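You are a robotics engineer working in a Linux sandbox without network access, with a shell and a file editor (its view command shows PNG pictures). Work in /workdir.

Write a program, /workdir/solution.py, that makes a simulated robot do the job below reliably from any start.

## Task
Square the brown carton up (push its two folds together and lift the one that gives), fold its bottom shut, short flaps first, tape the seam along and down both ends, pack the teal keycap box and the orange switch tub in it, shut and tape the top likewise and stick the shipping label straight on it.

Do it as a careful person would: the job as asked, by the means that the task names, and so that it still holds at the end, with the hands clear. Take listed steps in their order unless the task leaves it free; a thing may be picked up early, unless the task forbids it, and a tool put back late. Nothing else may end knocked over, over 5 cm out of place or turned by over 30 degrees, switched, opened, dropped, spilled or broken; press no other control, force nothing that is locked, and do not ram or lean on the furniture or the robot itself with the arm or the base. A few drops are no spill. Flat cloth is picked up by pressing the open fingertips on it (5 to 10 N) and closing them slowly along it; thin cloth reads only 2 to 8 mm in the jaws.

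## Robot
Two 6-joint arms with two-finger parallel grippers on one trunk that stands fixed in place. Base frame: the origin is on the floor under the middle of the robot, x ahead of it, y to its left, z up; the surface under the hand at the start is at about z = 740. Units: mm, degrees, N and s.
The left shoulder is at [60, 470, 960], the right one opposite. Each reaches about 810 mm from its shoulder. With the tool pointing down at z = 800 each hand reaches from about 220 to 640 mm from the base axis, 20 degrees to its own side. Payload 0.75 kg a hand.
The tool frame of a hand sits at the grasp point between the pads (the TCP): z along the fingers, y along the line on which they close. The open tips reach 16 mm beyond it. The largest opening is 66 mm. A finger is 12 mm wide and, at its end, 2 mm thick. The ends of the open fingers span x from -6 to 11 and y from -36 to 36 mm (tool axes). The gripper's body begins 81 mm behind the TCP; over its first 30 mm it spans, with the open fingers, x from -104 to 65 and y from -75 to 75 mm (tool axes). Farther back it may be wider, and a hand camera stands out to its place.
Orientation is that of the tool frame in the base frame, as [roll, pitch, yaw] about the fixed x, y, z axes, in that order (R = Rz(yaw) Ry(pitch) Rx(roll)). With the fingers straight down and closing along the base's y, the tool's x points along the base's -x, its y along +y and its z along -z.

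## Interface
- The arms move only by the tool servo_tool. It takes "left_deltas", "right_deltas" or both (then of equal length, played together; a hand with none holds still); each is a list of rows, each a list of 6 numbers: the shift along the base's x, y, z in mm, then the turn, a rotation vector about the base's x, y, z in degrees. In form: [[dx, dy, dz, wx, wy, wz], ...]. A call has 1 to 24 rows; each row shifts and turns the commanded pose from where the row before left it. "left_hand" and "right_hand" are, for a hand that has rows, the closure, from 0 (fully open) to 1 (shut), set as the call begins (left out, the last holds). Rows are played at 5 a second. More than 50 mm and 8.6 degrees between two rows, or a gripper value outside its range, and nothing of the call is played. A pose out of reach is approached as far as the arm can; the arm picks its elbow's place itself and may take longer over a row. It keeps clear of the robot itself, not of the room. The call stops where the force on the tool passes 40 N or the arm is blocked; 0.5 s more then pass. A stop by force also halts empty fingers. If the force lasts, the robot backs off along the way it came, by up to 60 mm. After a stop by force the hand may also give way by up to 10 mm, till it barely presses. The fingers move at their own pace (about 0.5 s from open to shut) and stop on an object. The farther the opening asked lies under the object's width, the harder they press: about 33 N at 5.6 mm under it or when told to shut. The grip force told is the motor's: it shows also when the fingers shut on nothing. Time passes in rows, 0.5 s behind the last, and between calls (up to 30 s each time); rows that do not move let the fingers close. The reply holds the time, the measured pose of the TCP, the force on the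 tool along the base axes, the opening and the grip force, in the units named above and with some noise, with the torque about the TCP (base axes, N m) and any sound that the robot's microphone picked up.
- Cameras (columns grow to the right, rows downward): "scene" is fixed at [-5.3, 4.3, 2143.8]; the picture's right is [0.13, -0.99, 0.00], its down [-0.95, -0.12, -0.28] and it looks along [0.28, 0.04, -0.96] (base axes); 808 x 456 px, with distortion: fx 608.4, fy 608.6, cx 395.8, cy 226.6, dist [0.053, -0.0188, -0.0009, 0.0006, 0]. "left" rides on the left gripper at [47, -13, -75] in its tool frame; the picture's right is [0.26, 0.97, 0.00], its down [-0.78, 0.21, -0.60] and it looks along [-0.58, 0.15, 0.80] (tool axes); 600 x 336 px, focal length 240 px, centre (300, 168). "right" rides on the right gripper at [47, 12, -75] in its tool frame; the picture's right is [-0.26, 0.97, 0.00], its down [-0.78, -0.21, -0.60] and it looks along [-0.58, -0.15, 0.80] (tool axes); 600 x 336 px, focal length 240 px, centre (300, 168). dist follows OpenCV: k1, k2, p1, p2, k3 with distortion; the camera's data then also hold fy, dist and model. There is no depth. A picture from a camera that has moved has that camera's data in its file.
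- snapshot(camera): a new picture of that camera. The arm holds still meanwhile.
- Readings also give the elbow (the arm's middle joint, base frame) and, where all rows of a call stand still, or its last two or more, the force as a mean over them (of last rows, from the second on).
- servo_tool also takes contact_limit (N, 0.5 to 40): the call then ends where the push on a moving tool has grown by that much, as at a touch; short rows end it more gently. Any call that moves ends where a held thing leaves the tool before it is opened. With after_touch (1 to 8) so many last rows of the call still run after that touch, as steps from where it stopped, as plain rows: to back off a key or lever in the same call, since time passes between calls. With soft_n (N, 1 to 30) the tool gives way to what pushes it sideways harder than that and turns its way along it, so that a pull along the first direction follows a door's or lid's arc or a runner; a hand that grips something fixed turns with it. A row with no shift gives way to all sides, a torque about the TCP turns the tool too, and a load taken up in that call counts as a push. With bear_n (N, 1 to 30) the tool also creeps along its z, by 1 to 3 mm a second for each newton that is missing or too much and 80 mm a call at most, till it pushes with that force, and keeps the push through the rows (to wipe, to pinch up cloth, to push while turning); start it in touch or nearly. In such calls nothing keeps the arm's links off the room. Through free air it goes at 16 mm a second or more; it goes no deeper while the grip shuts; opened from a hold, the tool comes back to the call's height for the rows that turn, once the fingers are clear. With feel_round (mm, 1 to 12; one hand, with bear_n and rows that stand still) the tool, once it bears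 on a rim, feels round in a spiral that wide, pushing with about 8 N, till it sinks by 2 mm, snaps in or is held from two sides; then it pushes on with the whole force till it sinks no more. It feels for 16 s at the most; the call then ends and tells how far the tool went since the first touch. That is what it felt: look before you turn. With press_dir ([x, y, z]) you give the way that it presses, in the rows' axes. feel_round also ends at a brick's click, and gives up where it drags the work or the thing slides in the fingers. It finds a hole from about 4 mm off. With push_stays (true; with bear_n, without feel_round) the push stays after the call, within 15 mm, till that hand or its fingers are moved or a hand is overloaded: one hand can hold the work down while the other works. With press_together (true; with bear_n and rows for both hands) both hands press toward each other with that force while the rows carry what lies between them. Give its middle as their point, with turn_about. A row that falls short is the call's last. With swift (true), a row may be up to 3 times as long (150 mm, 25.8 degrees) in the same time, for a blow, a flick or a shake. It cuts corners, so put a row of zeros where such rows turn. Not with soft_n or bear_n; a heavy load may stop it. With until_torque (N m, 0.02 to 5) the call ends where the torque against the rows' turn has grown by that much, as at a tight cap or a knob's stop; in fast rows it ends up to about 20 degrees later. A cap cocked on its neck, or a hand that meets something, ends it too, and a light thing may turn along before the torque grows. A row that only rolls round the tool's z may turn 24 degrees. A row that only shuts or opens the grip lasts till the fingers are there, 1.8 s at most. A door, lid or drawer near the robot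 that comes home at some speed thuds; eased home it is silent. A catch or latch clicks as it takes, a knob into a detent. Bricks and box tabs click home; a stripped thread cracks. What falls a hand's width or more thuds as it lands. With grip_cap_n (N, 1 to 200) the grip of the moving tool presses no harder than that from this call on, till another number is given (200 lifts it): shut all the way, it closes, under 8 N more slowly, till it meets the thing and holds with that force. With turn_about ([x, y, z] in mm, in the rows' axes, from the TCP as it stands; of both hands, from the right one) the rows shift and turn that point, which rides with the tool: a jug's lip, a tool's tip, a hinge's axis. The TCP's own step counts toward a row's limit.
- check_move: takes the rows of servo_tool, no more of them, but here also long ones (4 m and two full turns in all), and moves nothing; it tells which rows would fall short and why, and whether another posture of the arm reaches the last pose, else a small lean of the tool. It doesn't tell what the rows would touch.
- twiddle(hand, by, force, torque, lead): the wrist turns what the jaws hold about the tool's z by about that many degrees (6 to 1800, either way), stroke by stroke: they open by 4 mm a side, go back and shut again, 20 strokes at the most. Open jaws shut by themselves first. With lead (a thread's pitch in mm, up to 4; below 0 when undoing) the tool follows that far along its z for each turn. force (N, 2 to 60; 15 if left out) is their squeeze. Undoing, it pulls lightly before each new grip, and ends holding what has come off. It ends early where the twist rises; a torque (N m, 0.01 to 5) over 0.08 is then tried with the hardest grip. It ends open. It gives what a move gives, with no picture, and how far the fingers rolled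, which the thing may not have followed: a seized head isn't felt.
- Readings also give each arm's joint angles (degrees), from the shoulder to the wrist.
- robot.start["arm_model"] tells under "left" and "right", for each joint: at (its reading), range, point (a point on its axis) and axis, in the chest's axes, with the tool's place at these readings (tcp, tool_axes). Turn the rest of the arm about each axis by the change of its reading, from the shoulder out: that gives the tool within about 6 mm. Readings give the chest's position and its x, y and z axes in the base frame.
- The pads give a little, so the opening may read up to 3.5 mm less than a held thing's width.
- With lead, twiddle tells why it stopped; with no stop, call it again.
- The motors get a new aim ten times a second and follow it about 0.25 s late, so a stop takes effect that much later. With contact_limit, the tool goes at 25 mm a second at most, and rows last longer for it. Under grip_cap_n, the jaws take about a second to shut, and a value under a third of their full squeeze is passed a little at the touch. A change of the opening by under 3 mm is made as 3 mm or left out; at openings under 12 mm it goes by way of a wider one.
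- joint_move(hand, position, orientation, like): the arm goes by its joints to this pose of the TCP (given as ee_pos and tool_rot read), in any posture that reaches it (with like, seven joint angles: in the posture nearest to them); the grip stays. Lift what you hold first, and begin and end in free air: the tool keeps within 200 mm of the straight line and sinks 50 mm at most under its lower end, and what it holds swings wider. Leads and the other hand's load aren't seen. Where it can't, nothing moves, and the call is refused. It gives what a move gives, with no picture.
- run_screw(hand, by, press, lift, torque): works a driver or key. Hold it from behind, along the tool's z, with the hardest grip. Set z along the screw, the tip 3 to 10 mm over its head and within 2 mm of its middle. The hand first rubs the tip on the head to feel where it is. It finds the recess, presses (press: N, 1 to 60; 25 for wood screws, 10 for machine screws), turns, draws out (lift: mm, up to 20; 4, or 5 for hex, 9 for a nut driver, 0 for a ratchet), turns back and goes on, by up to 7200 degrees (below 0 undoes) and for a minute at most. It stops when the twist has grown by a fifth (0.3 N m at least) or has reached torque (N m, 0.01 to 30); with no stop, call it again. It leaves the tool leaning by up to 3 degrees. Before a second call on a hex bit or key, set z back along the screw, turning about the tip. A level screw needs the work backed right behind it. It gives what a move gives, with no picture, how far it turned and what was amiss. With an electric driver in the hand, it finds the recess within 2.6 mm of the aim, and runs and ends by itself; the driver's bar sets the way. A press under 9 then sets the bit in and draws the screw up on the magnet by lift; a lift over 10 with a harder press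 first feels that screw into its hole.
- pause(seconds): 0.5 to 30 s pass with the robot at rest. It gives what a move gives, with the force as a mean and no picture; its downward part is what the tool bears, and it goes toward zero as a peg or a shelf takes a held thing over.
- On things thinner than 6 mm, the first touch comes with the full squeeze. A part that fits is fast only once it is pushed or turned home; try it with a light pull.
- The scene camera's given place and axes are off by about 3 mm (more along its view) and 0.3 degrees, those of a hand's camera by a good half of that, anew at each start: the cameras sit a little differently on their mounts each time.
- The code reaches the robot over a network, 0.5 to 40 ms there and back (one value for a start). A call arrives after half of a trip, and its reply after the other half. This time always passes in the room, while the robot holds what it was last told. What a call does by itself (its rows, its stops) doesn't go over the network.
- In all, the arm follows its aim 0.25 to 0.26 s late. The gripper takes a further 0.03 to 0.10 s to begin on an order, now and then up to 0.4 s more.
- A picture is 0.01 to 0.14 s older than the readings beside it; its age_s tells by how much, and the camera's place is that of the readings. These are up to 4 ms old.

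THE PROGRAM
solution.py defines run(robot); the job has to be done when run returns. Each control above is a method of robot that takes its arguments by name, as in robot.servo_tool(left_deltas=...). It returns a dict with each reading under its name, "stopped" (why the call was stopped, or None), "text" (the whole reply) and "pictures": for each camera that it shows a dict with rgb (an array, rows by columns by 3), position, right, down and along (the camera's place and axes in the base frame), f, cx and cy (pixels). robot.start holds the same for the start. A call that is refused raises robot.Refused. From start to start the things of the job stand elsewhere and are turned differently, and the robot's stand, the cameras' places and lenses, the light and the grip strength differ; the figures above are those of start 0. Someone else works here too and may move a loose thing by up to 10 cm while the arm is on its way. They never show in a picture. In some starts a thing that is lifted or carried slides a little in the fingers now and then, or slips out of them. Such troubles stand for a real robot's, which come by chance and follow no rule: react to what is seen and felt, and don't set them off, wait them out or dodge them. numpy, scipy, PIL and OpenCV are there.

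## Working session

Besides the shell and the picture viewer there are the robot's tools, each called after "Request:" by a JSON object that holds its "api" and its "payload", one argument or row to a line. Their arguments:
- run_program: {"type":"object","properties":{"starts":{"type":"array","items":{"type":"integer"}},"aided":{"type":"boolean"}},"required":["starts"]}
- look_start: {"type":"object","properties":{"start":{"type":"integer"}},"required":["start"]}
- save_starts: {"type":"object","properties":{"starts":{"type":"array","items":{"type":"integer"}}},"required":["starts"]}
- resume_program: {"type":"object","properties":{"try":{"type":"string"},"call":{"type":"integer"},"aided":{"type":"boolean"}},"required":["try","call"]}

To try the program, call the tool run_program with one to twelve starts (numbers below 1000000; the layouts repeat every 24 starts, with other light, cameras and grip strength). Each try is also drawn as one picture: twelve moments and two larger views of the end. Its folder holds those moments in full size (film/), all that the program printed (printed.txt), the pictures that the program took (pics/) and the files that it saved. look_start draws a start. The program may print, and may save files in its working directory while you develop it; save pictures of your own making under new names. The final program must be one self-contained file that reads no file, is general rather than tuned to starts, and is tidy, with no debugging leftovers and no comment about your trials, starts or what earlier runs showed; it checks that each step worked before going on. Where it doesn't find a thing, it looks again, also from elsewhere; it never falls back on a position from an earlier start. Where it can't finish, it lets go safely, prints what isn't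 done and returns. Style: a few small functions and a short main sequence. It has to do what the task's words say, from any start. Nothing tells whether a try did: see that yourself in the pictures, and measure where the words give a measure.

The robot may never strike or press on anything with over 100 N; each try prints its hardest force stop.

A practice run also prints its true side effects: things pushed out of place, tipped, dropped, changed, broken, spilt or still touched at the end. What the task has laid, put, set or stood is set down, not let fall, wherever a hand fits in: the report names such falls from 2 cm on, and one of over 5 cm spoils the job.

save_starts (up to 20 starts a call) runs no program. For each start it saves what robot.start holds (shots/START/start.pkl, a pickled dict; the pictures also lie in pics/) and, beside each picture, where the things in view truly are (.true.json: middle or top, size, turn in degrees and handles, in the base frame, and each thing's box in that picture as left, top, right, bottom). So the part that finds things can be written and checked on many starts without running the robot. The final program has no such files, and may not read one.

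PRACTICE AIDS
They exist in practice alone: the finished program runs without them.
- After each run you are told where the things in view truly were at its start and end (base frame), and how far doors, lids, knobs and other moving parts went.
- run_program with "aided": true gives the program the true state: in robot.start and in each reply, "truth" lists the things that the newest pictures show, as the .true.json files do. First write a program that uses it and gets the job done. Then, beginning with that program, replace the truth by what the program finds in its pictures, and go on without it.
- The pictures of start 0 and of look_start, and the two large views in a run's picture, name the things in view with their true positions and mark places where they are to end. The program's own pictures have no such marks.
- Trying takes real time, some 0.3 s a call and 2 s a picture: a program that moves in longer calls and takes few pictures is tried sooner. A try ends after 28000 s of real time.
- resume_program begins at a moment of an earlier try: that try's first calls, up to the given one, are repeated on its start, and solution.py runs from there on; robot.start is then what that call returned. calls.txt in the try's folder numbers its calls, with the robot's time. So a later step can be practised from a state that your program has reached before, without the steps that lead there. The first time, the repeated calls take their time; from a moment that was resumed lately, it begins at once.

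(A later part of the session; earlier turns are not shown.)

```bash
cd /workdir && ls && wc -l s2/*.py && cat mk.sh && cat s2/a_geom.py s2/b_arm.py
```

```text
an.py
ba0.pkl
ba0.py
ba1.py
ba13.pkl
ba3.pkl
boxfit.py
cal
dry.py
ex
fr.py
fr2.py
fr3.py
kin.py
lay
lay.py
lg.sh
lib0.py
m0.npy
m13.npy
m3.npy
mk.sh
mont.py
off.py
pics
post.sh
runs
s2
sh.py
shots
solution.py
src
start0
t_blk.py
t_cal.py
t_col.py
t_d.py
t_f.py
t_g.py
t_h.py
t_k.py
t_l.py
t_o.py
t_pack.py
t_turn.py
t_v.py
v
  176 s2/a_geom.py
  183 s2/b_arm.py
  142 s2/c_plan.py
  183 s2/d_cam.py
  297 s2/e_see.py
  434 s2/f_job.py
  299 s2/g_tape.py
   31 s2/h_main.py
  112 s2/z_dev.py
 1857 total
#!/bin/bash
# mk.sh [last step | experiment file] : build a development solution.py
cd /workdir; cat s2/[a-z]_*.py > solution.py
case "$1" in [0-9]*) echo "LAST = $1" >> solution.py;; ?*) cat "$1" >> solution.py;; esac; python3 -c "import solution"
"""Square a carton up, shut and tape its bottom, pack it, shut and tape its top and label it.

Lengths are in mm, angles in degrees and forces in N. A pose is a 4 x 4 matrix in the base frame; most of the
geometry also takes stacks of them.
"""
import collections
import itertools

import cv2
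import numpy as np
from scipy.optimize import least_squares
from scipy.spatial.transform import Rotation

TABLE = 740.0
UP = np.array([0.0, 0.0, 1.0])


class Failed(Exception):
    """A step did not work."""


# ---------------------------------------------------------------- geometry

def vec(*values):
    return np.stack(np.broadcast_arrays(*values), -1).astype(float)


def norm(v):
    return np.linalg.norm(v, axis=-1)


def unit(v):
    return np.asarray(v, float) / np.expand_dims(norm(v), -1)


def sin(degrees):
    return np.sin(np.radians(degrees))


def cos(degrees):
    return np.cos(np.radians(degrees))


def arccos(value):
    return np.degrees(np.arccos(np.clip(value, -1, 1)))


def bearing(x, y):
    return np.degrees(np.arctan2(y, x))


def wrap(degrees, period=360):
    return (degrees + period / 2) % period - period / 2


def rot_about(axis, angle):
    R, i, j = np.zeros(np.shape(angle) + (3, 3)), (axis + 1) % 3, (axis + 2) % 3
    R[..., axis, axis] = 1
    R[..., i, i] = R[..., j, j] = cos(angle)
    R[..., j, i], R[..., i, j] = sin(angle), -sin(angle)
    return R


def rot_x(angle):
    return rot_about(0, angle)


def rot_y(angle):
    return rot_about(1, angle)


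def rot_z(angle):
    return rot_about(2, angle)


def rot(vector):
    return Rotation.from_rotvec(np.array(vector, float), degrees=True).as_matrix()


def pose(position=(0, 0, 0), axes=np.eye(3)):
    T = np.zeros(np.broadcast_shapes(np.shape(position)[:-1], axes.shape[:-2]) + (4, 4))
    T[..., :3, :3], T[..., :3, 3], T[..., 3, 3] = axes, position, 1
    return T


def level(x, y, yaw, z=TABLE):
    return pose(vec(x, y, z), rot_z(yaw))


def origin(T):
    return T[..., :3, 3]


def yaw_of(T):
    return bearing(T[..., 0, 0], T[..., 1, 0])


def inverse(T):
    return np.linalg.inv(T)


def apply(T, points):
    """Points given in the frame T, in the frame that T is given in."""
    stacked = T.ndim > 2 and np.ndim(points) > 1
    return np.asarray(points, float) @ T[..., :3, :3].swapaxes(-1, -2) + (T[..., None, :3, 3] if stacked else origin(T))


def shifted(T, by):
    return pose(origin(T) + by, T[..., :3, :3])


def raised(T, by):
    return shifted(T, by * UP)


def aim(along, closing):
    """Tool axes with the fingers along one direction and closing near another."""
    z = unit(along)
    x = unit(np.cross(closing, z))
    return np.stack([x, np.cross(z, x), z], -1)


def difference(a, b):
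    """The row that leads from pose a to pose b."""
    return np.r_[origin(b) - origin(a), Rotation.from_matrix(b[:3, :3] @ a[:3, :3].T).as_rotvec(degrees=True)]


def stepped(T, row):
    return pose(origin(T) + row[..., :3], rot(row[..., 3:]) @ T[:3, :3])


def combinations(*ranges):
    """Every combination of some values, as one array for each range."""
    return [values.ravel() for values in np.meshgrid(*ranges, indexing="ij")]


# ---------------------------------------------------------------- the arms' kinematics

UPPER_ARM, FOREARM, HAND = vec(59.55, 0, 300), 300.0, 199.8
LOWEST, HIGHEST = vec(-175, -104, 16, -175, -105, -175), vec(175, 70, 178, 175, 126, 175)


def shoulder(side):
    return vec(60, 470 * side, 960)


def chain(side, q):
    """Elbow, wrist and tool pose at the joint angles q."""
    q = np.moveaxis(q, -1, 0)
    R = rot_z(-side * q[0]) @ rot_y(q[1])
    elbow = shoulder(side) + R @ UPPER_ARM
    R = R @ rot_y(q[2])
    wrist = elbow + FOREARM * R[..., 2]
    R = R @ rot_z(-side * q[3]) @ rot_y(q[4]) @ rot_z(-side * q[5])
    return elbow, wrist, pose(wrist + HAND * R[..., 2], R)


def forward(side, q):
    return chain(side, q)[2]


def joints(side, T, flipped=False):
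    """Joint angles for a tool pose, with the wrist bent the usual way or flipped."""
    x, y, z = np.moveaxis(apply(T, (0, 0, -HAND)) - shoulder(side), -1, 0)
    upper, reach, lean = norm(UPPER_ARM), norm(vec(x, y, z)), bearing(z, np.hypot(x, y))
    lift = lean - arccos((upper ** 2 + reach ** 2 - FOREARM ** 2) / (2 * upper * reach)) - bearing(*UPPER_ARM[::-2])
    dip = lean + arccos((FOREARM ** 2 + reach ** 2 - upper ** 2) / (2 * FOREARM * reach))
    M = (rot_z(bearing(x, y)) @ rot_y(dip)).swapaxes(-1, -2) @ T[..., :3, :3]
    sign = -1 if flipped else 1
    return vec(-side * bearing(x, y), lift, dip - lift, -side * bearing(sign * M[..., 0, 2], sign * M[..., 1, 2]),
               sign * arccos(M[..., 2, 2]), -side * bearing(-sign * M[..., 2, 0], sign * M[..., 2, 1]))


def room(q):
    """How many degrees the joints are from their ends and from a straight wrist."""
    return np.minimum(np.minimum(q - LOWEST, HIGHEST - q).min(-1), np.abs(q[..., 4]) - 12)


# ---------------------------------------------------------------- moving the soft arms

SAG = vec(.8, .16, .165, .6, .3, 3.2)  # degrees that a joint yields per N m
PLAY = vec(.25, .08, .32, .22, .15, .28)  # degrees that friction holds a joint back
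PLAY_BY_LOAD = vec(0, .08, .055, 0, .05, 0)
OPEN = 66


def camera_pose(data):
    u, _, vt = np.linalg.svd(np.stack([data["right"], data["down"], data["along"]], 1))
    return pose(data["position"], u @ vt)


class Arm:
    """One arm: its readings, its calibration, what it holds and what it was last told."""

    def __init__(self, name, side, reply):
        self.name, self.side = name, side
        self.offsets, self.mount = np.zeros(6), np.eye(4)
        self.trim, self.lean = np.zeros(6), np.zeros(6)
        self.push = np.zeros(3)
        self.hold()
        self.read(reply)
        self.aim = self.q
        self.command = self.command_for(self.q)
        self.eye = inverse(self.reading) @ camera_pose(reply["pictures"][name])

    def hold(self, spheres=(), weight=0.0, weight_at=(0, 0, 0), push_at=(0, 0, 0)):
        """Note what the hand holds: its shape, its weight and where it pushes with it (tool frame)."""
        self.held, self.weight, self.weight_at, self.push_at = np.reshape(spheres, (-1, 4)), weight, weight_at, push_at

    def read(self, reply):
        axes = Rotation.from_euler("xyz", reply[self.name + "_tool_rot"], degrees=True).as_matrix()
        self.reading = pose(reply[self.name + "_ee_pos"], axes)
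        self.q = joints(self.side, self.reading, reply[self.name + "_joint angles"][5] < 0)
        self.opening = reply[self.name + "_grip_width"]

    @property
    def pose(self):
        return forward(self.side, self.q + self.offsets)

    @property
    def posture(self):
        return self.aim + self.offsets

    @property
    def target(self):
        return forward(self.side, self.posture)

    def joints(self, T):
        return joints(self.side, T, self.aim[4] < 0)

    def torques(self, q):
        """The torques that the arm's weight, its load and its push put on the joints."""
        elbow, wrist, T = chain(self.side, q + np.array([-np.eye(6), np.eye(6)]) / 2)
        lifting = (7.6 * elbow + 8.1 * wrist + 4.4 * origin(T) + self.weight * apply(T, self.weight_at)) @ UP
        before, after = lifting + apply(T, self.push_at) @ self.push
        return (before - after) / 1000 / np.radians(1)

    def command_for(self, q):
        """The pose to command so that the joints come to read q."""
        self.lean = np.clip(self.lean + (q - self.aim) / 0.3, -1, 1)
        self.aim, torques = q, self.torques(q)
        return forward(self.side, q - SAG * torques + (PLAY + PLAY_BY_LOAD * np.abs(torques)) * self.lean + self.trim)

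    def leg(self, T, by_joints, count):
        """Evenly spaced postures on the way to the pose T."""
        if room(self.joints(T)) < 0:
            log(self.joints(T))  # DEV
            raise Failed(f"the {self.name} arm does not reach {origin(T).round()}")
        shares = np.linspace(0, 1, count + 1)[:, None]
        if by_joints:
            return self.posture + (self.joints(T) - self.posture) * shares
        return self.joints(stepped(self.target, difference(self.target, T) * shares))

    def rows_needed(self, T, push, by_joints, step, turn):
        poses = forward(self.side, self.leg(T, by_joints, 6))
        parts = 6 * np.array([difference(a, b) for a, b in zip(poses, poses[1:])])
        return int(max(norm(parts[:, :3]).max() / step, norm(parts[:, 3:]).max() / turn, norm(push - self.push) / 4) + .99)

    def commands(self, T, push, by_joints, count):
        found = []
        for q, self.push in zip(self.leg(T, by_joints, count)[1:], np.linspace(self.push, push, count + 1)[1:]):
            found.append(self.command_for(q - self.offsets))
        return found


class Rig:
    """Both arms, and what is known of the table. All poses given to it are true poses."""

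    def __init__(self, robot):
        self.robot = robot
        self.left, self.right = self.arms = Arm("left", 1, robot.start), Arm("right", -1, robot.start)
        self.scene_mount, self.gains = np.eye(4), {}
        self.edge, self.furniture, self.clutter, self.places, self.carton = None, [], None, {}, None
        self.heard = ""

    def other(self, arm):
        return self.right if arm is self.left else self.left

    def ask(self, control, **arguments):
        try:
            reply = getattr(self.robot, control)(**arguments)
        except self.robot.Refused as refusal:
            raise Failed(f"the robot refused a move: {refusal}")
        for arm in self.arms:
            arm.read(reply)
        self.heard += reply["text"].partition("heard:")[2].partition("\n")[0]
        note(self, reply, arguments)  # DEV
        return reply

    def wait(self, seconds=0.5):
        self.ask("pause", seconds=seconds)

    def play(self, commands, grips=None, batch=24):
        """Send lists of commanded poses, one pose a row."""
        hands = {arm.name + "_hand": 1 - opening / OPEN for arm, opening in (grips or {}).items()}
        for first in range(0, len(next(iter(commands.values()))), batch):
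            rows = {arm: rows_between([arm.command] + poses[first:first + batch]) for arm, poses in commands.items()}
            reply = self.ask("servo_tool", **{arm.name + "_deltas": rows[arm].tolist() for arm in rows}, **hands)
            if reply["stopped"] or "out of reach" in reply["text"]:
                for arm in rows:
                    arm.command, arm.aim, arm.push = arm.reading, arm.q, np.zeros(3)
                raise Failed(f"a move was stopped: {reply['stopped'] or 'out of reach'}")
            for arm in rows:
                for row in rows[arm]:
                    arm.command = stepped(arm.command, row)

    def follow(self, paths, step=25.0, turn=5.0, by_joints=False, **options):
        """Lead the arms through their lists of poses, in straight lines or by their joints.

        A pose may come paired with the force that the tool is to exert there."""
        commands = {arm: [] for arm in paths}
        before = {arm: (arm.aim, arm.push) for arm in paths}
        try:
            for goals in zip(*paths.values()):
                goals = {arm: goal if isinstance(goal, tuple) else (goal, np.zeros(3)) for arm, goal in zip(paths, goals)}
                count = max(1, *(arm.rows_needed(*goal, by_joints, step, turn) for arm, goal in goals.items()))
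                for arm, goal in goals.items():
                    commands[arm] += arm.commands(*goal, by_joints, count)
        except Failed:
            for arm in paths:
                arm.aim, arm.push = before[arm]
            raise
        self.play(commands, **options)

    def move(self, targets, **options):
        self.follow({arm: [goal] for arm, goal in targets.items()}, **options)

    def grip(self, openings):
        self.play({arm: [arm.command] for arm in openings}, openings)

    def settle(self, *arms):
        """In free air, trim the commands until the tools are at their targets."""
        for _ in range(3):
            off = [arm for arm in arms if norm(difference(arm.pose, arm.target) * [1, 1, 1, 1.5, 1.5, 1.5]) > 1.2]
            for arm in off:
                error = np.where(np.abs(arm.aim - arm.q) > 0.08, arm.aim - arm.q, 0)
                arm.lean, arm.trim = np.where(error, np.sign(error), arm.lean), np.clip(arm.trim + error, -1.2, 1.2)
            if off:
                self.play({arm: [arm.command_for(arm.aim)] for arm in off})

    def cross(self, arm, goal):
        """Go by the joints to a posture in which the wrist is bent the other way."""
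        straight = arm.posture + (goal - arm.posture) * arm.aim[4] / (arm.aim[4] - goal[4])
        bend = vec(0, 0, 0, 0, 16 * np.sign(goal[4]), 0)
        self.move({arm: forward(arm.side, straight - bend)}, by_joints=True)
        arm.command = arm.command_for(straight + bend - arm.offsets)
        try:
            self.ask("joint_move", hand=arm.name, position=origin(arm.command).tolist(),
                     orientation=Rotation.from_matrix(arm.command[:3, :3]).as_euler("xyz", True).tolist(),
                     like=np.insert(straight + bend, 2, 0).tolist())
        except Failed:
            arm.command, arm.aim = arm.reading, arm.q
            raise
        self.move({arm: forward(arm.side, goal)}, by_joints=True)


def rows_between(poses):
    rows = np.array([difference(a, b) for a, b in zip(poses, poses[1:])])
    return np.round(rows / np.maximum(1, np.maximum(norm(rows[:, :3]) / 49.5, norm(rows[:, 3:]) / 8.5))[:, None], 3)
```

```bash
cd /workdir && cat s2/c_plan.py s2/d_cam.py
```

```text
# ---------------------------------------------------------------- keeping clear

TIP = vec(2.5, 0, 16)


def block(T, low, high):
    """An obstacle: the box between two corners in the frame T."""
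    return T @ pose(np.add(low, high) / 2), np.abs(np.subtract(high, low)) / 2


def bar(a, b, radius):
    return block(pose(a, aim(b - a, (0.1, 1, 0.2))), (-radius, -radius, -radius), (radius, radius, norm(b - a) + radius))


def hand_blocks(T, opening=0):
    wide = opening / 2 + 22
    return [block(T, (-20, -wide, -73), (20, wide, 0)), block(T, (-22, -77, -97), (22, 77, -71)),
            block(T, (0, -28, -97), (65, 28, -68)), block(T, (-124, -26, -145), (0, 26, -92)),
            block(T, (-42, -42, -230), (42, 42, -97))]


def arm_blocks(arm):
    elbow, wrist, T = chain(arm.side, arm.q + arm.offsets)
    held = [block(T, sphere[:3] - sphere[3], sphere[:3] + sphere[3]) for sphere in arm.held]
    return [bar(shoulder(arm.side), elbow, 50), bar(elbow, wrist, 40)] + hand_blocks(T, arm.opening) + held


def hand_spheres(arm, opening):
    """Spheres (x, y, z, radius) that cover the hand, but for its fingertips."""
    finger = [(7, 4, -6, 6), (11, 9, -24, 10), (16, 13, -44, 13), (10, 13, -62, 14)]
    spheres = [(i * x, j * (y + opening / 2), z, r) for x, y, z, r in finger for i in (1, -1) for j in (1, -1)]
    spheres += [(x, y, -84, 15) for x in (-9, 9) for y in (-62, -31, 0, 31, 62)]
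    spheres += [(30, -13 * arm.side, -85, 10), (51, -13 * arm.side, -82, 14), (-50, 0, -124, 14), (-80, 0, -122, 24),
                (-102, 0, -112, 24), (-12, 0, -120, 36), (0, 0, -160, 42), (0, 0, -200, 42)]
    return np.array(spheres, float)


def distances(points, blocks):
    """How far each point is from the nearest block."""
    least = np.full(points.shape[:-1], 999.0)
    for T, half in blocks:
        x, y, z = np.moveaxis(np.abs((points - origin(T)) @ T[:3, :3]) - half, -1, 0)
        outside = np.sqrt(np.maximum(x, 0) ** 2 + np.maximum(y, 0) ** 2 + np.maximum(z, 0) ** 2)
        least = np.minimum(least, outside + np.minimum(np.maximum(np.maximum(x, y), z), 0))
    return least


def gaps(arm, q, spheres, blocks, weights=1.0):
    """The least gap that postures leave between the blocks and the forearm or some spheres on the hand."""
    elbow, wrist, T = chain(arm.side, q)
    forearm = distances(np.linspace(wrist, elbow, 6), blocks).min(0) - 35
    return np.minimum(forearm, ((distances(apply(T, spheres[:, :3]), blocks) - spheres[:, 3]) * weights).min(-1))


def surroundings(rig, but=()):
    """The furniture and the things on the table, without the carton."""
    things = [block(T, *box) for name, T in rig.places.items() if name not in but for box in THINGS[name].boxes]
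    return rig.furniture + things


def margins(rig, arm, choices, obstacles=(), opening=0, but=(), flipped=False, held=()):
    """For lists of tool poses, how clear each keeps of the joints' ends and of the obstacles, less some for strain.

    obstacles holds a list of further blocks for each of the first poses of a list."""
    q, spheres = joints(arm.side, choices, flipped), np.r_[hand_spheres(arm, opening), np.reshape(held, (-1, 4))]
    weights = np.ones(len(spheres))
    weights[:16] = 90 / (16 - spheres[:16, 2])  # a small gap will do near the fingertips
    score = np.where(np.abs(np.diff(q, axis=-2)).max((-1, -2), initial=0) < 120, room(q).min(-1), 0).clip(max=20)
    reached = score > 1
    for i, near in itertools.zip_longest(range(choices.shape[-3]), obstacles, fillvalue=[]):
        score[reached] = np.minimum(score[reached], gaps(arm, q[reached, i], spheres, surroundings(rig, but) + near, weights))
    return np.where(reached, score - np.abs(np.abs(q[..., 3:]) - vec(0, 60, 0)).max(-2).sum(-1) / 60, -999)


def best_of(rig, arm, choices, *details, cost=0.0, **more):
    """The number of the list of tool poses with the best margin."""
    scores = margins(rig, arm, np.asarray(choices), *details, **more) - cost
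    plan_note(arm, scores, choices)  # DEV
    if scores.max() < -40:
        raise Failed(f"the {arm.name} hand cannot get to {origin(choices[0][0]).round()}")
    return scores.argmax()


def best_poses(rig, arm, choices, *details, **more):
    return choices[best_of(rig, arm, choices, *details, **more)]


def tip_at(point, axes, tip=TIP):
    return pose(point - axes @ tip, axes)


def leaning(*tilts):
    """Tool axes that lean every way and are rolled every way."""
    tilt, way, spin = combinations(tilts, range(0, 360, 15), range(0, 360, 30))
    return rot_z(way) @ rot_y(180 - tilt) @ rot_z(spin)


def best_axes(rig, arm, poses_for, obstacles, tilts):
    """The best way to lean the shut hand, for the list of poses that poses_for makes of tool axes."""
    axes = leaning(*tilts)
    return axes[best_of(rig, arm, np.stack(poses_for(axes), 1), obstacles)]


def route(rig, arm, goal, opening):
    """Postures on a short and clear way to a posture, and the gap by which that way is worse than its ends."""
    blocks = surroundings(rig) + arm_blocks(rig.other(arm)) + (rig.carton.blocks() if rig.carton else [])
    spheres = np.r_[hand_spheres(arm, opening), arm.held, [(2, -opening / 2, 10, 7), (2, opening / 2, 10, 7)]]
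    start, ends = arm.posture, forward(arm.side, np.array([arm.posture, goal]))
    wanted = min(20, gaps(arm, np.array([start, goal]), spheres, blocks).min() - 1)
    for count, lift, stray in ((1, 0, 0), (30, 120, 0), (60, 220, 12), (150, 280, 30)):
        chance = np.random.default_rng(count)
        lifted = arm.joints(shifted(ends, chance.uniform((-.3, -.3, 0), (.3, .3, 1), (count, 2, 3)) * lift))
        middle = lifted.mean(1) + chance.normal(0, stray, (count, 6)) * vec(1, 1, 1, .5, .5, .5)
        ways = np.stack(np.broadcast_arrays(start, lifted[:, 0], middle, lifted[:, 1], goal), 1)
        q = np.linspace(ways[:, :-1], ways[:, 1:], 9 if lift else 16)
        clear = gaps(arm, q, spheres, blocks)
        worst = np.where(room(q[..., 1:, :]).min((0, 2)) > 0, clear.min((0, 2)) - wanted, -99)
        cost = np.abs(np.diff(ways, axis=1))[..., :5].sum((1, 2)) / 20 + np.maximum(25 - clear, 0).mean((0, 2))
        best = (cost - 20 * np.minimum(worst, 0)).argmin()
        if worst[best] >= 0:
            break
    return ways[best, 1:] if lift else [goal], min(worst[best], 0) + max(wanted - 4, 0)


def travel(rig, goals, opening=None):
    """Bring each arm in turn to its pose, round whatever is in the way, and set the fingers meanwhile."""
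    waiting = list(goals)
    for _ in range(2 * len(goals)):
        arm = waiting.pop(0)
        width = opening[arm] if isinstance(opening, dict) else opening
        way, margin = route(rig, arm, arm.joints(goals[arm]), max(width or 0, arm.opening))
        route_note(arm, way, margin)  # DEV
        if margin < -6 or waiting and gaps(arm, way[-1], hand_spheres(arm, OPEN), arm_blocks(waiting[0])) < 10:
            waiting.append(arm)
            continue
        rig.follow({arm: list(forward(arm.side, np.array(way)))}, by_joints=True, step=40, turn=7.5,
                   grips=None if width is None else {arm: width})
        if not waiting:
            return
    raise Failed(f"the {waiting[0].name} arm finds no clear way")


# ---------------------------------------------------------------- pictures

class View:
    """A picture and the pose of the camera that took it."""

    def __init__(self, rig, arm=None):
        self.arm, self.name = arm, arm.name if arm else "scene"
        data = rig.robot.snapshot(camera=self.name)["pictures"][self.name]
        self.given, self.q = camera_pose(data), arm.q if arm else None
        self.rgb = np.ascontiguousarray(data["rgb"])
        self.focal, self.centre = vec(data["f"], data.get("fy", data["f"])), vec(data["cx"], data["cy"])
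        self.dist = np.array(data.get("dist", np.zeros(5)), float)
        self.pose = self.place(arm.offsets, arm.mount) if arm else self.place(None, rig.scene_mount)
        self.free, self.cache = self.free_of_arms(rig), {}
        keep(rig, self)  # DEV

    def place(self, offsets, mount):
        """The camera's pose under a calibration of its arm (if it has one) and its mount."""
        if self.arm is None:
            return self.given @ mount
        on_tool = inverse(forward(self.arm.side, self.q)) @ self.given
        return forward(self.arm.side, self.q + offsets) @ on_tool @ mount

    def free_of_arms(self, rig):
        """A mask of the pixels that no arm hides."""
        corners, parts = vec(*combinations(*[(-1, 1)] * 3)), []
        for arm in rig.arms:
            if arm is self.arm:
                section = [(-9, -2, 18), (13, -2, 18), (13, 6, 18), (-28, -2, -70), (20, -2, -60), (26, 30, -50), (0, 45, -70)]
                parts += [apply(arm.pose, (section + vec(0, arm.opening / 2, 0)) * (1, side, 1)) for side in (1, -1)]
            else:
                parts += [apply(T, corners * half) for T, half in arm_blocks(arm)[:7]]
        mask = np.ones(self.rgb.shape[:2], np.uint8)
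        for points in parts:
            points = points[apply(inverse(self.pose), points)[:, 2] > 5]
            if len(points) > 2:
                cv2.fillConvexPoly(mask, cv2.convexHull(self.project(points).astype(np.int32)), 0)
        return mask

    def project(self, points):
        x, y, depth = np.moveaxis(apply(inverse(self.pose), points), -1, 0)
        x, y = x / np.maximum(depth, 1), y / np.maximum(depth, 1)
        if self.dist.any():
            (k1, k2, p1, p2, k3), r = self.dist, np.minimum(x * x + y * y, 2)
            gain = 1 + r * (k1 + r * (k2 + r * k3))
            x, y = x * gain + 2 * p1 * x * y + p2 * (r + 2 * x * x), y * gain + p1 * (r + 2 * y * y) + 2 * p2 * x * y
        return np.clip(np.stack([x, y], -1) * self.focal + self.centre, -2e4, 2e4)

    def rays(self, pixels):
        """Unit rays through pixels, in the camera's axes."""
        flat = ((np.reshape(pixels, (-1, 2)) - self.centre) / self.focal).reshape(-1, 1, 2)
        flat = cv2.undistortPoints(flat, np.eye(3), self.dist).reshape(-1, 2)
        return unit(np.c_[flat, np.ones(len(flat))])

    def sample(self, image, points):
        """The image's values where a grid of points shows; zero outside the picture."""
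        return cv2.remap(image, self.project(points).astype(np.float32), None, cv2.INTER_LINEAR)


def grid(low, high, height, cell):
    """Points of a level rectangle, x along the columns and y along the rows."""
    return vec(*np.meshgrid(np.arange(low[0], high[0], cell), np.arange(low[1], high[1], cell)), height)


# ---------------------------------------------------------------- calibration

PRINTED_LEVELS = TABLE + vec(32, 62, 75)  # the printed tops of the keycap box, the tub and the label
ARM_SPREAD = vec(1, .5, .7, 3, 2, 3, 1.3, 1.3, 1.0, .17, .17, .17)
SCENE_SPREAD = vec(2.5, 2.5, 4, .25, .25, .25)


def features(view):
    """Rays, rough places and descriptors of the marks that a view shows on the table."""
    low, height = vec(200, -450), TABLE + 40
    points = grid(low, (850, 650), height, 1.0)
    gray = cv2.cvtColor(view.rgb, cv2.COLOR_RGB2GRAY)
    seen = cv2.erode(view.sample(np.ones_like(gray), points), np.ones((9, 9), np.uint8))
    sift = cv2.SIFT_create(contrastThreshold=0.015, enable_precise_upscale=True)
    top = view.sample(gray, points)
    marks = list({mark.pt: mark for mark in sift.detect(top, seen)}.values())
    for mark in marks:
        mark.angle = 0
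    marks, descriptors = sift.compute(top, marks)
    if len(marks) < 2:
        return None
    places = np.c_[np.array([mark.pt for mark in marks]) + low, np.full(len(marks), height)]
    return view.rays(view.project(places)), places, descriptors


def matches(views):
    """For each mark that two views share: the views' numbers and their rays to it."""
    found, pairs = [features(view) for view in views], []
    for i, j in itertools.combinations(range(len(views)), 2):
        if found[i] is None or found[j] is None:
            continue
        (rays_i, at_i, text_i), (rays_j, at_j, text_j) = found[i], found[j]
        for best, second in cv2.BFMatcher().knnMatch(text_i, text_j, k=2):
            a, b = best.queryIdx, best.trainIdx
            if best.distance < min(0.7 * second.distance, 220) and norm(at_i[a] - at_j[b]) < 120:
                pairs.append((i, j, rays_i[a], rays_j[b]))
    if len(pairs) < 150:
        raise Failed("the cameras show too little to calibrate the arms")
    return [np.array(column) for column in zip(*pairs)]


def meeting(poses, i, j, rays_i, rays_j):
    """How far pairs of rays miss (pixels), at what height they meet, and pixels per mm of that height."""
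    a = np.einsum("nij,nj->ni", poses[i, :3, :3], rays_i)
    b = np.einsum("nij,nj->ni", poses[j, :3, :3], rays_j)
    base = poses[j, :3, 3] - poses[i, :3, 3]
    across_a, across_b = np.cross(base, a), np.cross(base, b)
    miss = 240 * (across_a * b).sum(1) / np.sqrt((across_a ** 2 + across_b ** 2).sum(1) + 1e-9)
    c = (a * b).sum(1)
    far = ((base * a).sum(1) - c * (base * b).sum(1)) / (1 - c * c + 1e-6)
    return miss, poses[i, 2, 3] + far * a[:, 2], 120 * np.sqrt(np.maximum(1 - c * c, 0)) / np.maximum(far, 100)


def soft(errors, scale):
    """Residuals that count outliers little."""
    return np.sign(errors) * np.sqrt(np.log1p((errors / scale) ** 2))


def adjust(views):
    """Joint offsets and camera mounts under which the views agree; also the share of marks that do."""
    pairs = matches(views)
    spread = np.r_[ARM_SPREAD, ARM_SPREAD, SCENE_SPREAD]

    def split(x):
        parts = {"left": x[:12], "right": x[12:24], "scene": np.r_[np.zeros(6), x[24:]]}
        return {name: (part[:6], pose(part[6:9], rot(part[9:]))) for name, part in parts.items()}

    def meet(x):
        found = split(x)
        return meeting(np.array([view.place(*found[view.name]) for view in views]), *pairs)

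    def errors(x, scale, levels, printed):
        miss, height, gain = meet(x)
        return np.r_[soft(miss, scale), soft(((height - levels) * gain)[printed], scale), x / spread * 3]

    x = np.zeros(len(spread))
    for scale, band in ((20, 0), (5, 0), (1.5, 0), (1, 6), (0.5, 3)):
        miss, height, _ = meet(x)
        levels = PRINTED_LEVELS[np.abs(height[:, None] - PRINTED_LEVELS).argmin(1)]
        printed = (np.abs(height - levels) < band) & (np.abs(miss) < 1.5)
        x = least_squares(errors, x, args=(scale, levels, printed), x_scale=spread, max_nfev=15).x
    return split(x), np.mean(np.abs(meet(x)[0]) < 1.5)


CALIBRATION_POSTURES = {
    "left": [(13, -18, 130, 55, 62, -121), (-3, 10, 121, 64, 57, -99), (33, 46, 42, 0, 106, -60),
             (50, 45, 50, 6, 57, -43), (36, 6, 121, 54, 29, -42), (10, 11, 100, 48, 77, -34),
             (70, 13, 91, -29, 58, 25), (65, 46, 42, -10, 84, 46), (44, 50, 45, 44, 69, 69)],
    "right": [(7, -22, 146, 60, 45, -129), (20, 38, 68, 36, 87, -111), (66, 5, 97, -23, 67, -53),
              (41, 37, 58, -11, 86, -52), (6, 1, 116, 43, 70, -16), (59, 10, 109, -22, 31, 52),
              (40, 36, 47, 23, 92, 36), (10, 8, 99, 53, 66, 37), (39, 17, 106, 69, 28, 54)]}
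PARKED = {"left": vec(5, -25, 118, 0, 80, 0), "right": vec(-25, -25, 125, 0, 75, 0)}


def park(rig, *arms):
    travel(rig, {arm: forward(arm.side, PARKED[arm.name]) for arm in arms or rig.arms}, OPEN)


def calibrate(rig):
    """Find out how far the joints read wrong, from pictures of the table. Returns the pictures."""
    park(rig)
    views = [View(rig)]
    for arm in rig.arms:
        for q in CALIBRATION_POSTURES[arm.name]:
            rig.move({arm: forward(arm.side, vec(*q))}, by_joints=True, step=40, turn=7)
            rig.wait()
            views.append(View(rig, arm))
        park(rig, arm)
    found, agreeing = adjust(views)
    if agreeing < 0.4:
        raise Failed("the arms could not be calibrated")
    rig.scene_mount = found["scene"][1]
    for arm in rig.arms:
        arm.offsets, arm.mount = found[arm.name]
    for view in views:
        view.pose = view.place(*found[view.name])
    return views
```

```bash
cd /workdir && cat s2/e_see.py
```

```text
# ---------------------------------------------------------------- fitting shapes to the edges in pictures

DIRECTIONS = 12


def edges(view):
    """For each direction in the picture, how clearly an edge runs that way at each pixel (0 to 1)."""
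    lab = cv2.cvtColor(cv2.GaussianBlur(view.rgb.astype(np.float32) / 255, (0, 0), 0.8), cv2.COLOR_RGB2Lab)
    dx, dy = cv2.Sobel(lab, -1, 1, 0), cv2.Sobel(lab, -1, 0, 1)
    found = []
    for angle in np.arange(DIRECTIONS) * 180 / DIRECTIONS:
        line = np.zeros((9, 9), np.float32)
        for along in np.arange(-4, 4.1, 0.5):
            line[round(4 + along * sin(angle)), round(4 + along * cos(angle))] += 1 / 17
        across = cv2.filter2D(cv2.addWeighted(dy, cos(angle), dx, -sin(angle), 0), -1, line)
        found.append(np.sqrt(cv2.transform(across * across, np.ones((1, 3)))))
    found = np.array(found)
    grain = np.median(found)
    found = np.maximum(found - np.roll(found, DIRECTIONS // 2, 0), 0)
    return found / (found + 2 * grain + 3) * cv2.erode(view.free, np.ones((3, 3), np.uint8))


def widened(view, pixels):
    """The view's edges, spread over some pixels, less what is usual in their neighbourhood."""
    if 0 not in view.cache:
        view.cache[0] = edges(view)
    if pixels not in view.cache:
        disc = cv2.getStructuringElement(cv2.MORPH_ELLIPSE, (pixels // 2 * 2 + 1,) * 2)
        wide = [cv2.GaussianBlur(cv2.dilate(layer, disc), (0, 0), pixels / 2) for layer in view.cache[0]]
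        view.cache[pixels] = np.array([(layer - cv2.blur(layer, (20 + 4 * pixels,) * 2)) * view.free for layer in wide], np.float16)
    return view.cache[pixels]


def behind(points, eye, panels, sizes):
    """Which points the panels hide from an eye; a panel spans y and z of its frame."""
    hidden = np.zeros(points.shape[:-1], bool)
    for frames, (width, height) in zip(inverse(panels).swapaxes(0, 1), sizes):
        p, e = apply(frames, points), apply(frames, eye)[:, None]
        met = p + (e - p) * (p[..., :1] / (p[..., :1] - e[..., :1] + 1e-9))
        hidden |= ((p[..., 0] * e[..., 0] < 0) & (np.abs(p[..., 0]) > 2) & (np.abs(met[..., 1]) < width / 2)
                   & (np.abs(met[..., 2] - height / 2) < abs(height) / 2))
    return hidden


def support(views, dashes, panels, sizes, slack):
    """For each of several sets of dashes: how much edge lies under them, and how many of them are in sight."""
    total, seen, middles = np.zeros(len(dashes)), np.zeros(len(dashes)), dashes.mean(2)
    for view in views:
        reach = norm(middles[0].mean(0) - origin(view.pose))
        maps = widened(view, max(1, round(slack * view.focal[0] / reach)))
        a, b = np.moveaxis(view.project(dashes), 2, 0)
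        x, y = np.moveaxis(np.rint((a + b) / 2).astype(int), -1, 0)
        weight = np.minimum(norm(b - a) / 8, 1) * (x >= 0) * (y >= 0) * (x < maps.shape[2]) * (y < maps.shape[1])
        if len(sizes):
            few = slice(None if len(dashes) < 100 else 1)
            weight = weight * ~behind(middles[few], origin(view.pose), panels[few], sizes)
        x, y = x.clip(0, maps.shape[2] - 1), y.clip(0, maps.shape[1] - 1)
        way = np.rint(bearing(*np.moveaxis(b - a, -1, 0)) * DIRECTIONS / 180).astype(int) % DIRECTIONS
        total += (maps[way, y, x] * weight).sum(1)
        seen += (view.free[y, x] * weight).sum(1)
    return total, seen


def fit(views, model, guess, spans, groups=((0, 1, 2),), sizes=()):
    """The parameters near a guess under which a model's dashes lie on edges, and how well they then do (0 to 1)."""
    best, chance = np.array(guess, float), np.random.default_rng(0)
    for share, slack in ((1, 6), (.4, 4), (.2, 2), (.08, 1), (.04, 1)):
        for group in map(list, groups):
            tries = np.tile(best, (60 if len(group) == 1 else 1200 if share == 1 else 300, 1))
            tries[1:, group] += np.take(spans, group) * share * chance.uniform(-1, 1, (len(tries) - 1, len(group)))
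            total, seen = support(views, *model(tries), sizes, slack)
            best = tries[total.argmax()]
    return best, total.max() / (seen[total.argmax()] + 10)


def dashed(*lines):
    """Lines through corners, cut into dashes of about 12 mm."""
    runs = [np.linspace(a, b, max(2, round(norm(np.subtract(b, a)) / 12) + 1)) for line in lines for a, b in zip(line, line[1:])]
    return np.concatenate([np.stack([run[:-1], run[1:]], 1) for run in runs])


def placed(frames, dashes):
    return apply(frames, dashes.reshape(-1, 3)).reshape(len(frames), -1, 2, 3)


def rectangle(x0, x1, y0, y1, z):
    return vec((x0, x1, x1, x0, x0), (y0, y0, y1, y1, y0), z)


def circle(x, y, z, radius):
    angles = np.linspace(0, 360, max(13, radius // 2))
    return vec(x + radius * cos(angles), y + radius * sin(angles), z)


# ---------------------------------------------------------------- finding the things on the table

WOOD = vec(.70, .61, .47)
COLOURS = {"wood": ((33, .25, .5), (43, .38, .9)), "brown": ((27, .38, .4), (37, .52, .69)),
           "orange": ((17, .58, .5), (29.5, 1, 2)), "teal": ((150, .18, .2), (197, 1, 2)),
           "blue": ((198, .25, .2), (240, 1, 2)), "white": ((0, 0, .62), (360, .19, 2))}

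# A thing has coloured patches, further edges, marks that tell its two ends apart, and boxes that enclose it.
Thing = collections.namedtuple("Thing", "colours patches lines marks boxes")
FLAT, KEYCAPS, TUB, GUN, LABEL = "flat carton", "keycap box", "switch tub", "tape gun", "label"
THINGS = {
    FLAT: Thing(["brown"], [rectangle(-181, 181, -120, 120, 9)], [[(-181, y, 9), (181, y, 9)] for y in (-46, 46)],
                [[(x, y, 9), (x, 2.6 * y, 9)] for x in (-32, -28) for y in (-46, 46)], [((-181, -120, 0), (181, 120, 10))]),
    KEYCAPS: Thing(["teal", "white"], [rectangle(-65, 65, -25, 25, 32)], [rectangle(-65, 65, -25, 25, 0)], [],
                   [((-65, -25, 0), (65, 25, 32))]),
    TUB: Thing(["orange"], [circle(0, 0, 62, 27)], [], [], [((-25, -25, 0), (25, 25, 62))]),
    GUN: Thing(["blue"], [circle(35, 8, 55, 37), rectangle(-153, -22, -29, -8, 46)],
               [circle(35, 8, 55, 54), circle(142, -51, 55, 12)], [],
               [((-153, -32, 0), (0, -5, 46)), ((-20, -46, 0), (90, 63, 58)), ((90, -63, 0), (154, 20, 58))]),
    LABEL: Thing(["white"], [rectangle(-50, 50, -38, 38, 75)], [], [rectangle(-26, 92, -60, 60, 75)],
                 [((-26, -60, 0), (92, 60, 75))])}


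def balance(rig, views):
    """Set each camera's gains so that the table shows in its known colour."""
    for name in {view.name for view in views}:
        table = grid((310, -400), (600, 450), TABLE, 8)
        seen = np.concatenate([view.sample(view.rgb, table).reshape(-1, 3) for view in views if view.name == name]).astype(float)
        seen = seen[seen[:, 0] > 1.08 * seen[:, 2]]
        if len(seen) > 200:
            rig.gains[name] = WOOD / np.median(seen[seen.sum(1) >= np.median(seen.sum(1))], 0)


def merit(view, points):
    """How steeply and closely a view shows each of a grid of points, if at all."""
    rays = origin(view.pose) - points
    return view.sample(view.free, points) * view.focal[0] * unit(rays)[..., 2] ** 2 / norm(rays)


def votes(rig, views, colours, points):
    """For a grid of points, the share of the views in which they have one of some colours."""
    coloured, seen = 0, 1e-3
    for view in views:
        if view.name in rig.gains:
            hsv = cv2.cvtColor(np.float32(cv2.blur(view.rgb, (3, 3)) * rig.gains[view.name]), cv2.COLOR_RGB2HSV)
            mask, weight = np.any([cv2.inRange(hsv, *COLOURS[colour]) for colour in colours], 0), merit(view, points) ** 2
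            coloured, seen = coloured + weight * view.sample(np.float32(mask), points), seen + weight
    return np.float32(coloured / seen)


def blob(rig, views, thing, low, high, base, cell=4):
    """How well the colours of a thing match between two corners, and at what place and turn they match best."""
    size = int(max(norm(patch[:, :2]).max() for patch in thing.patches) / cell) + 5
    points = grid(np.subtract(low, size * cell), np.add(high, size * cell), base + thing.patches[0][0, 2], cell)
    own, all_of_them = (votes(rig, views, colours, points) for colours in (thing.colours[:1], thing.colours))
    found = []
    for yaw in range(0, 360, 6):
        inside = np.zeros((2 * size + 1,) * 2, np.float32)
        cv2.fillPoly(inside, [np.int32(8 * (patch @ rot_z(-yaw)[:, :2] / cell + size)) for patch in thing.patches], 1, shift=3)
        around = cv2.dilate(inside, np.ones((9, 9))) - cv2.dilate(inside, np.ones((3, 3)))
        match = (cv2.filter2D(own + all_of_them, -1, inside / inside.sum() / 2)
                 - cv2.filter2D(all_of_them, -1, around / around.sum()))[size:-size, size:-size]
        found.append((match.max(), *points[size:-size, size:-size].reshape(-1, 3)[match.argmax(), :2], yaw))
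    return max(found)


def find(rig, views, name, low=(230, -450), high=(720, 720), base=TABLE):
    """Where a thing lies between two corners, on the table or at another height; None if it does not show."""
    thing = THINGS[name]
    match, *guess = blob(rig, views, thing, low, high, base)
    dashes = dashed(*thing.patches, *thing.lines)
    views = sorted(views, key=lambda view: merit(view, apply(level(*guess, base), dashes)).mean())[-4:]
    best, quality = fit(views, lambda p: (placed(level(*p.T, base), dashes), None), guess, (14, 14, 8))
    ends = level(*best[:2], best[2] + vec(0, 180), base)
    found = ends[support(views, placed(ends, dashed(*thing.marks)), None, (), 3)[0].argmax() if thing.marks else 0]
    find_note(rig, name, match, guess, found, quality)  # DEV
    return found if match > 0.3 and quality > 0.14 else None


def find_furniture(rig, views):
    """The table, the robot's platform, the wall at the left and the leaflet that leans at the back."""
    points = grid((150, -500), (800, 900), TABLE, 4)
    bare, xs, ys = votes(rig, views, ["wood", "brown"], points), points[0, :, 0], points[:, 0, 1]
    rig.edge = xs[(np.percentile(bare[ys < 400], 70, axis=0) > 0.4).argmax()]
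    wall = ys[np.flatnonzero(np.percentile(bare[:, xs > rig.edge], 90, axis=1) > 0.25)[-1]]
    covered = np.percentile(bare[(ys > wall - 500) & (ys < wall - 300)], 70, axis=0) < 0.3
    back = xs[np.r_[np.flatnonzero(covered & (xs > rig.edge + 350)), -1][0]]
    log('furniture', rig.edge, wall, back)  # DEV
    rig.clutter = points[::2, ::2][cv2.blur(bare, (3, 3))[::2, ::2] < 0.35]
    rig.furniture = [block(np.eye(4), (rig.edge - 5, -900, 0), (1200, 900, TABLE)),
                     block(np.eye(4), (-300, -900, 0), (175, 900, 835)),
                     block(np.eye(4), (-300, wall + 10, 0), (1200, 1200, 2000)),
                     block(pose((back - 5, 0, TABLE), rot_y(15)), (0, wall - 700, 0), (200, wall, 290))]


def vantage(rig, arm, at, distance, tilts, ways=range(0, 360, 30), rolls=range(0, 360, 30)):
    """A pose from which an arm's camera shows a point above its fingers; a way is a bearing along which it looks."""
    tilt, way, roll = combinations(tilts, ways, rolls)
    axes = rot_z(way) @ rot_y(180 - tilt) @ rot_z(roll)
    choices = pose(at - distance * axes[..., 2], axes @ rot_x(-17)) @ inverse(arm.eye)
    return best_poses(rig, arm, choices[:, None], [rig.carton.blocks() if rig.carton else []], OPEN)[0]


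def views_from(rig, poses):
    """Pictures from the scene camera and from some hands at these poses."""
    travel(rig, poses, OPEN)
    rig.wait()
    return [View(rig)] + [View(rig, arm) for arm in poses]


def overviews(rig):
    """Pictures of all of the table that the arms reach, one after another."""
    for arm, x, y in ((rig.left, 470, 520), (rig.right, 430, -290), (rig.left, 470, 230), (rig.right, 450, -50)):
        yield views_from(rig, {arm: vantage(rig, arm, vec(x, y, TABLE), 390, (0, 15, 30))})
        park(rig, arm)


def locate(rig, name, views):
    """Find a thing again near its last place; failing that, look all over the table."""
    near = origin(rig.places.get(name, np.eye(4)))[:2]
    found = find(rig, views, name, near - 120, near + 120) if name in rig.places else None
    if found is None:
        park(rig)
        found = find(rig, sum(overviews(rig), []), name)
    if found is None:
        raise Failed(f"the {name} is not to be seen")
    rig.places[name] = found
    return found


def survey(rig):
    views = calibrate(rig)
    for more in itertools.islice(overviews(rig), 2):
        views += more[1:]
    balance(rig, views)
    find_furniture(rig, views)
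    for name in THINGS:
        found = find(rig, views, name)
        rig.places[name] = locate(rig, name, views) if found is None else found


# ---------------------------------------------------------------- the standing carton

FAR, LEFT, NEAR, RIGHT = range(4)
UPRIGHT, UPSIDE_DOWN = 98, 170  # the height of the upper flaps when shut; upside down it stands on open flaps
FLAP = 74


class Carton:
    """The standing carton: its place, its height, how far it is out of square and the angles of its upper flaps."""

    def __init__(self, place, top, skew=0, flaps=(0, 0, 0, 0)):
        self.top, self.skew, self.flaps = top, skew, np.array(flaps, float)
        self.frame = level(*origin(place)[:2], yaw_of(place), TABLE + top)
        self.sizes = [(157, 6 - top), (218, 3 - top)] * 2 + [(146, FLAP), (214, FLAP)] * 2

    def panels(self, x, y, yaw, skew, *flaps):
        """Frames of the walls and of the flaps, with x outward and y along the hinge."""
        across = 77 * vec(sin(skew), cos(skew), 0)
        hinges = [pose((107, 0, -6), rot_z(-skew)), pose(across - 3 * UP, rot_z(90)),
                  pose((-107, 0, -6), rot_z(180 - skew)), pose(-across - 3 * UP, rot_z(270))]
        hinges = [level(x, y, yaw, TABLE + self.top) @ hinge for hinge in hinges]
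        return np.stack(hinges + [hinge @ pose(axes=rot_y(-angle)) for hinge, angle in zip(hinges, flaps)], -3)

    def state(self):
        return np.r_[origin(self.frame)[:2], yaw_of(self.frame), self.skew, self.flaps]

    def flap(self, which, angle):
        return self.panels(*self.state())[which] @ pose(axes=rot_y(-angle))

    def blocks(self, which=range(8)):
        frames = self.panels(*self.state())
        return [block(frames[i], (-2, -self.sizes[i][0] / 2, 0), (2, self.sizes[i][0] / 2, self.sizes[i][1])) for i in which]

    def model(self, states):
        frames, dashes = self.panels(*states.T), []
        for i, (width, height) in enumerate(self.sizes):
            outline = rectangle(0, height, -width / 2, width / 2, 2 * (i < 4))[:, ::-1]
            dashes.append(placed(frames[:, i], dashed(outline[:4] if i > 3 else np.roll(outline[:4], 1, 0))))
        return np.concatenate(dashes, 1), frames

    def fitted(self, views, shift, turn, skew, flaps):
        groups = [(0, 1, 2)] + [(3,)] * bool(skew) + [(4,), (5,), (6,), (7,)] * bool(flaps)
        state, quality = fit(views, self.model, self.state(), (shift, shift, turn, skew, *[flaps] * 4), groups, self.sizes)
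        return Carton(level(*state[:3]), self.top, state[3], state[4:]), quality


def observe(rig, skew=5):
    """Look at the carton from both sides and bring what is known of it up to date."""
    for distance, ways in ((400, (75, 90, 105)), (440, (45, 60))):
        at = origin(rig.carton.frame) - 15 * UP
        views = views_from(rig, {arm: vantage(rig, arm, at, distance, (35, 45), np.multiply(ways, -arm.side)) for arm in rig.arms})
        carton, quality = rig.carton.fitted(views, 25, 10, skew, 90)
        for x, y in ((0, 0), *itertools.product((-70, 0, 70), repeat=2)) if quality < 0.2 else ():
            guess = Carton(shifted(carton.frame, (x, y, 0)), carton.top, rig.carton.skew, rig.carton.flaps)
            carton, quality = max((carton, quality), guess.fitted(views, 40, 25, skew, 90), key=lambda found: found[1])
        carton_note(rig, carton, quality)  # DEV
        if quality > 0.15:
            rig.carton = carton
            return carton
    raise Failed("the carton is not to be seen standing")
```

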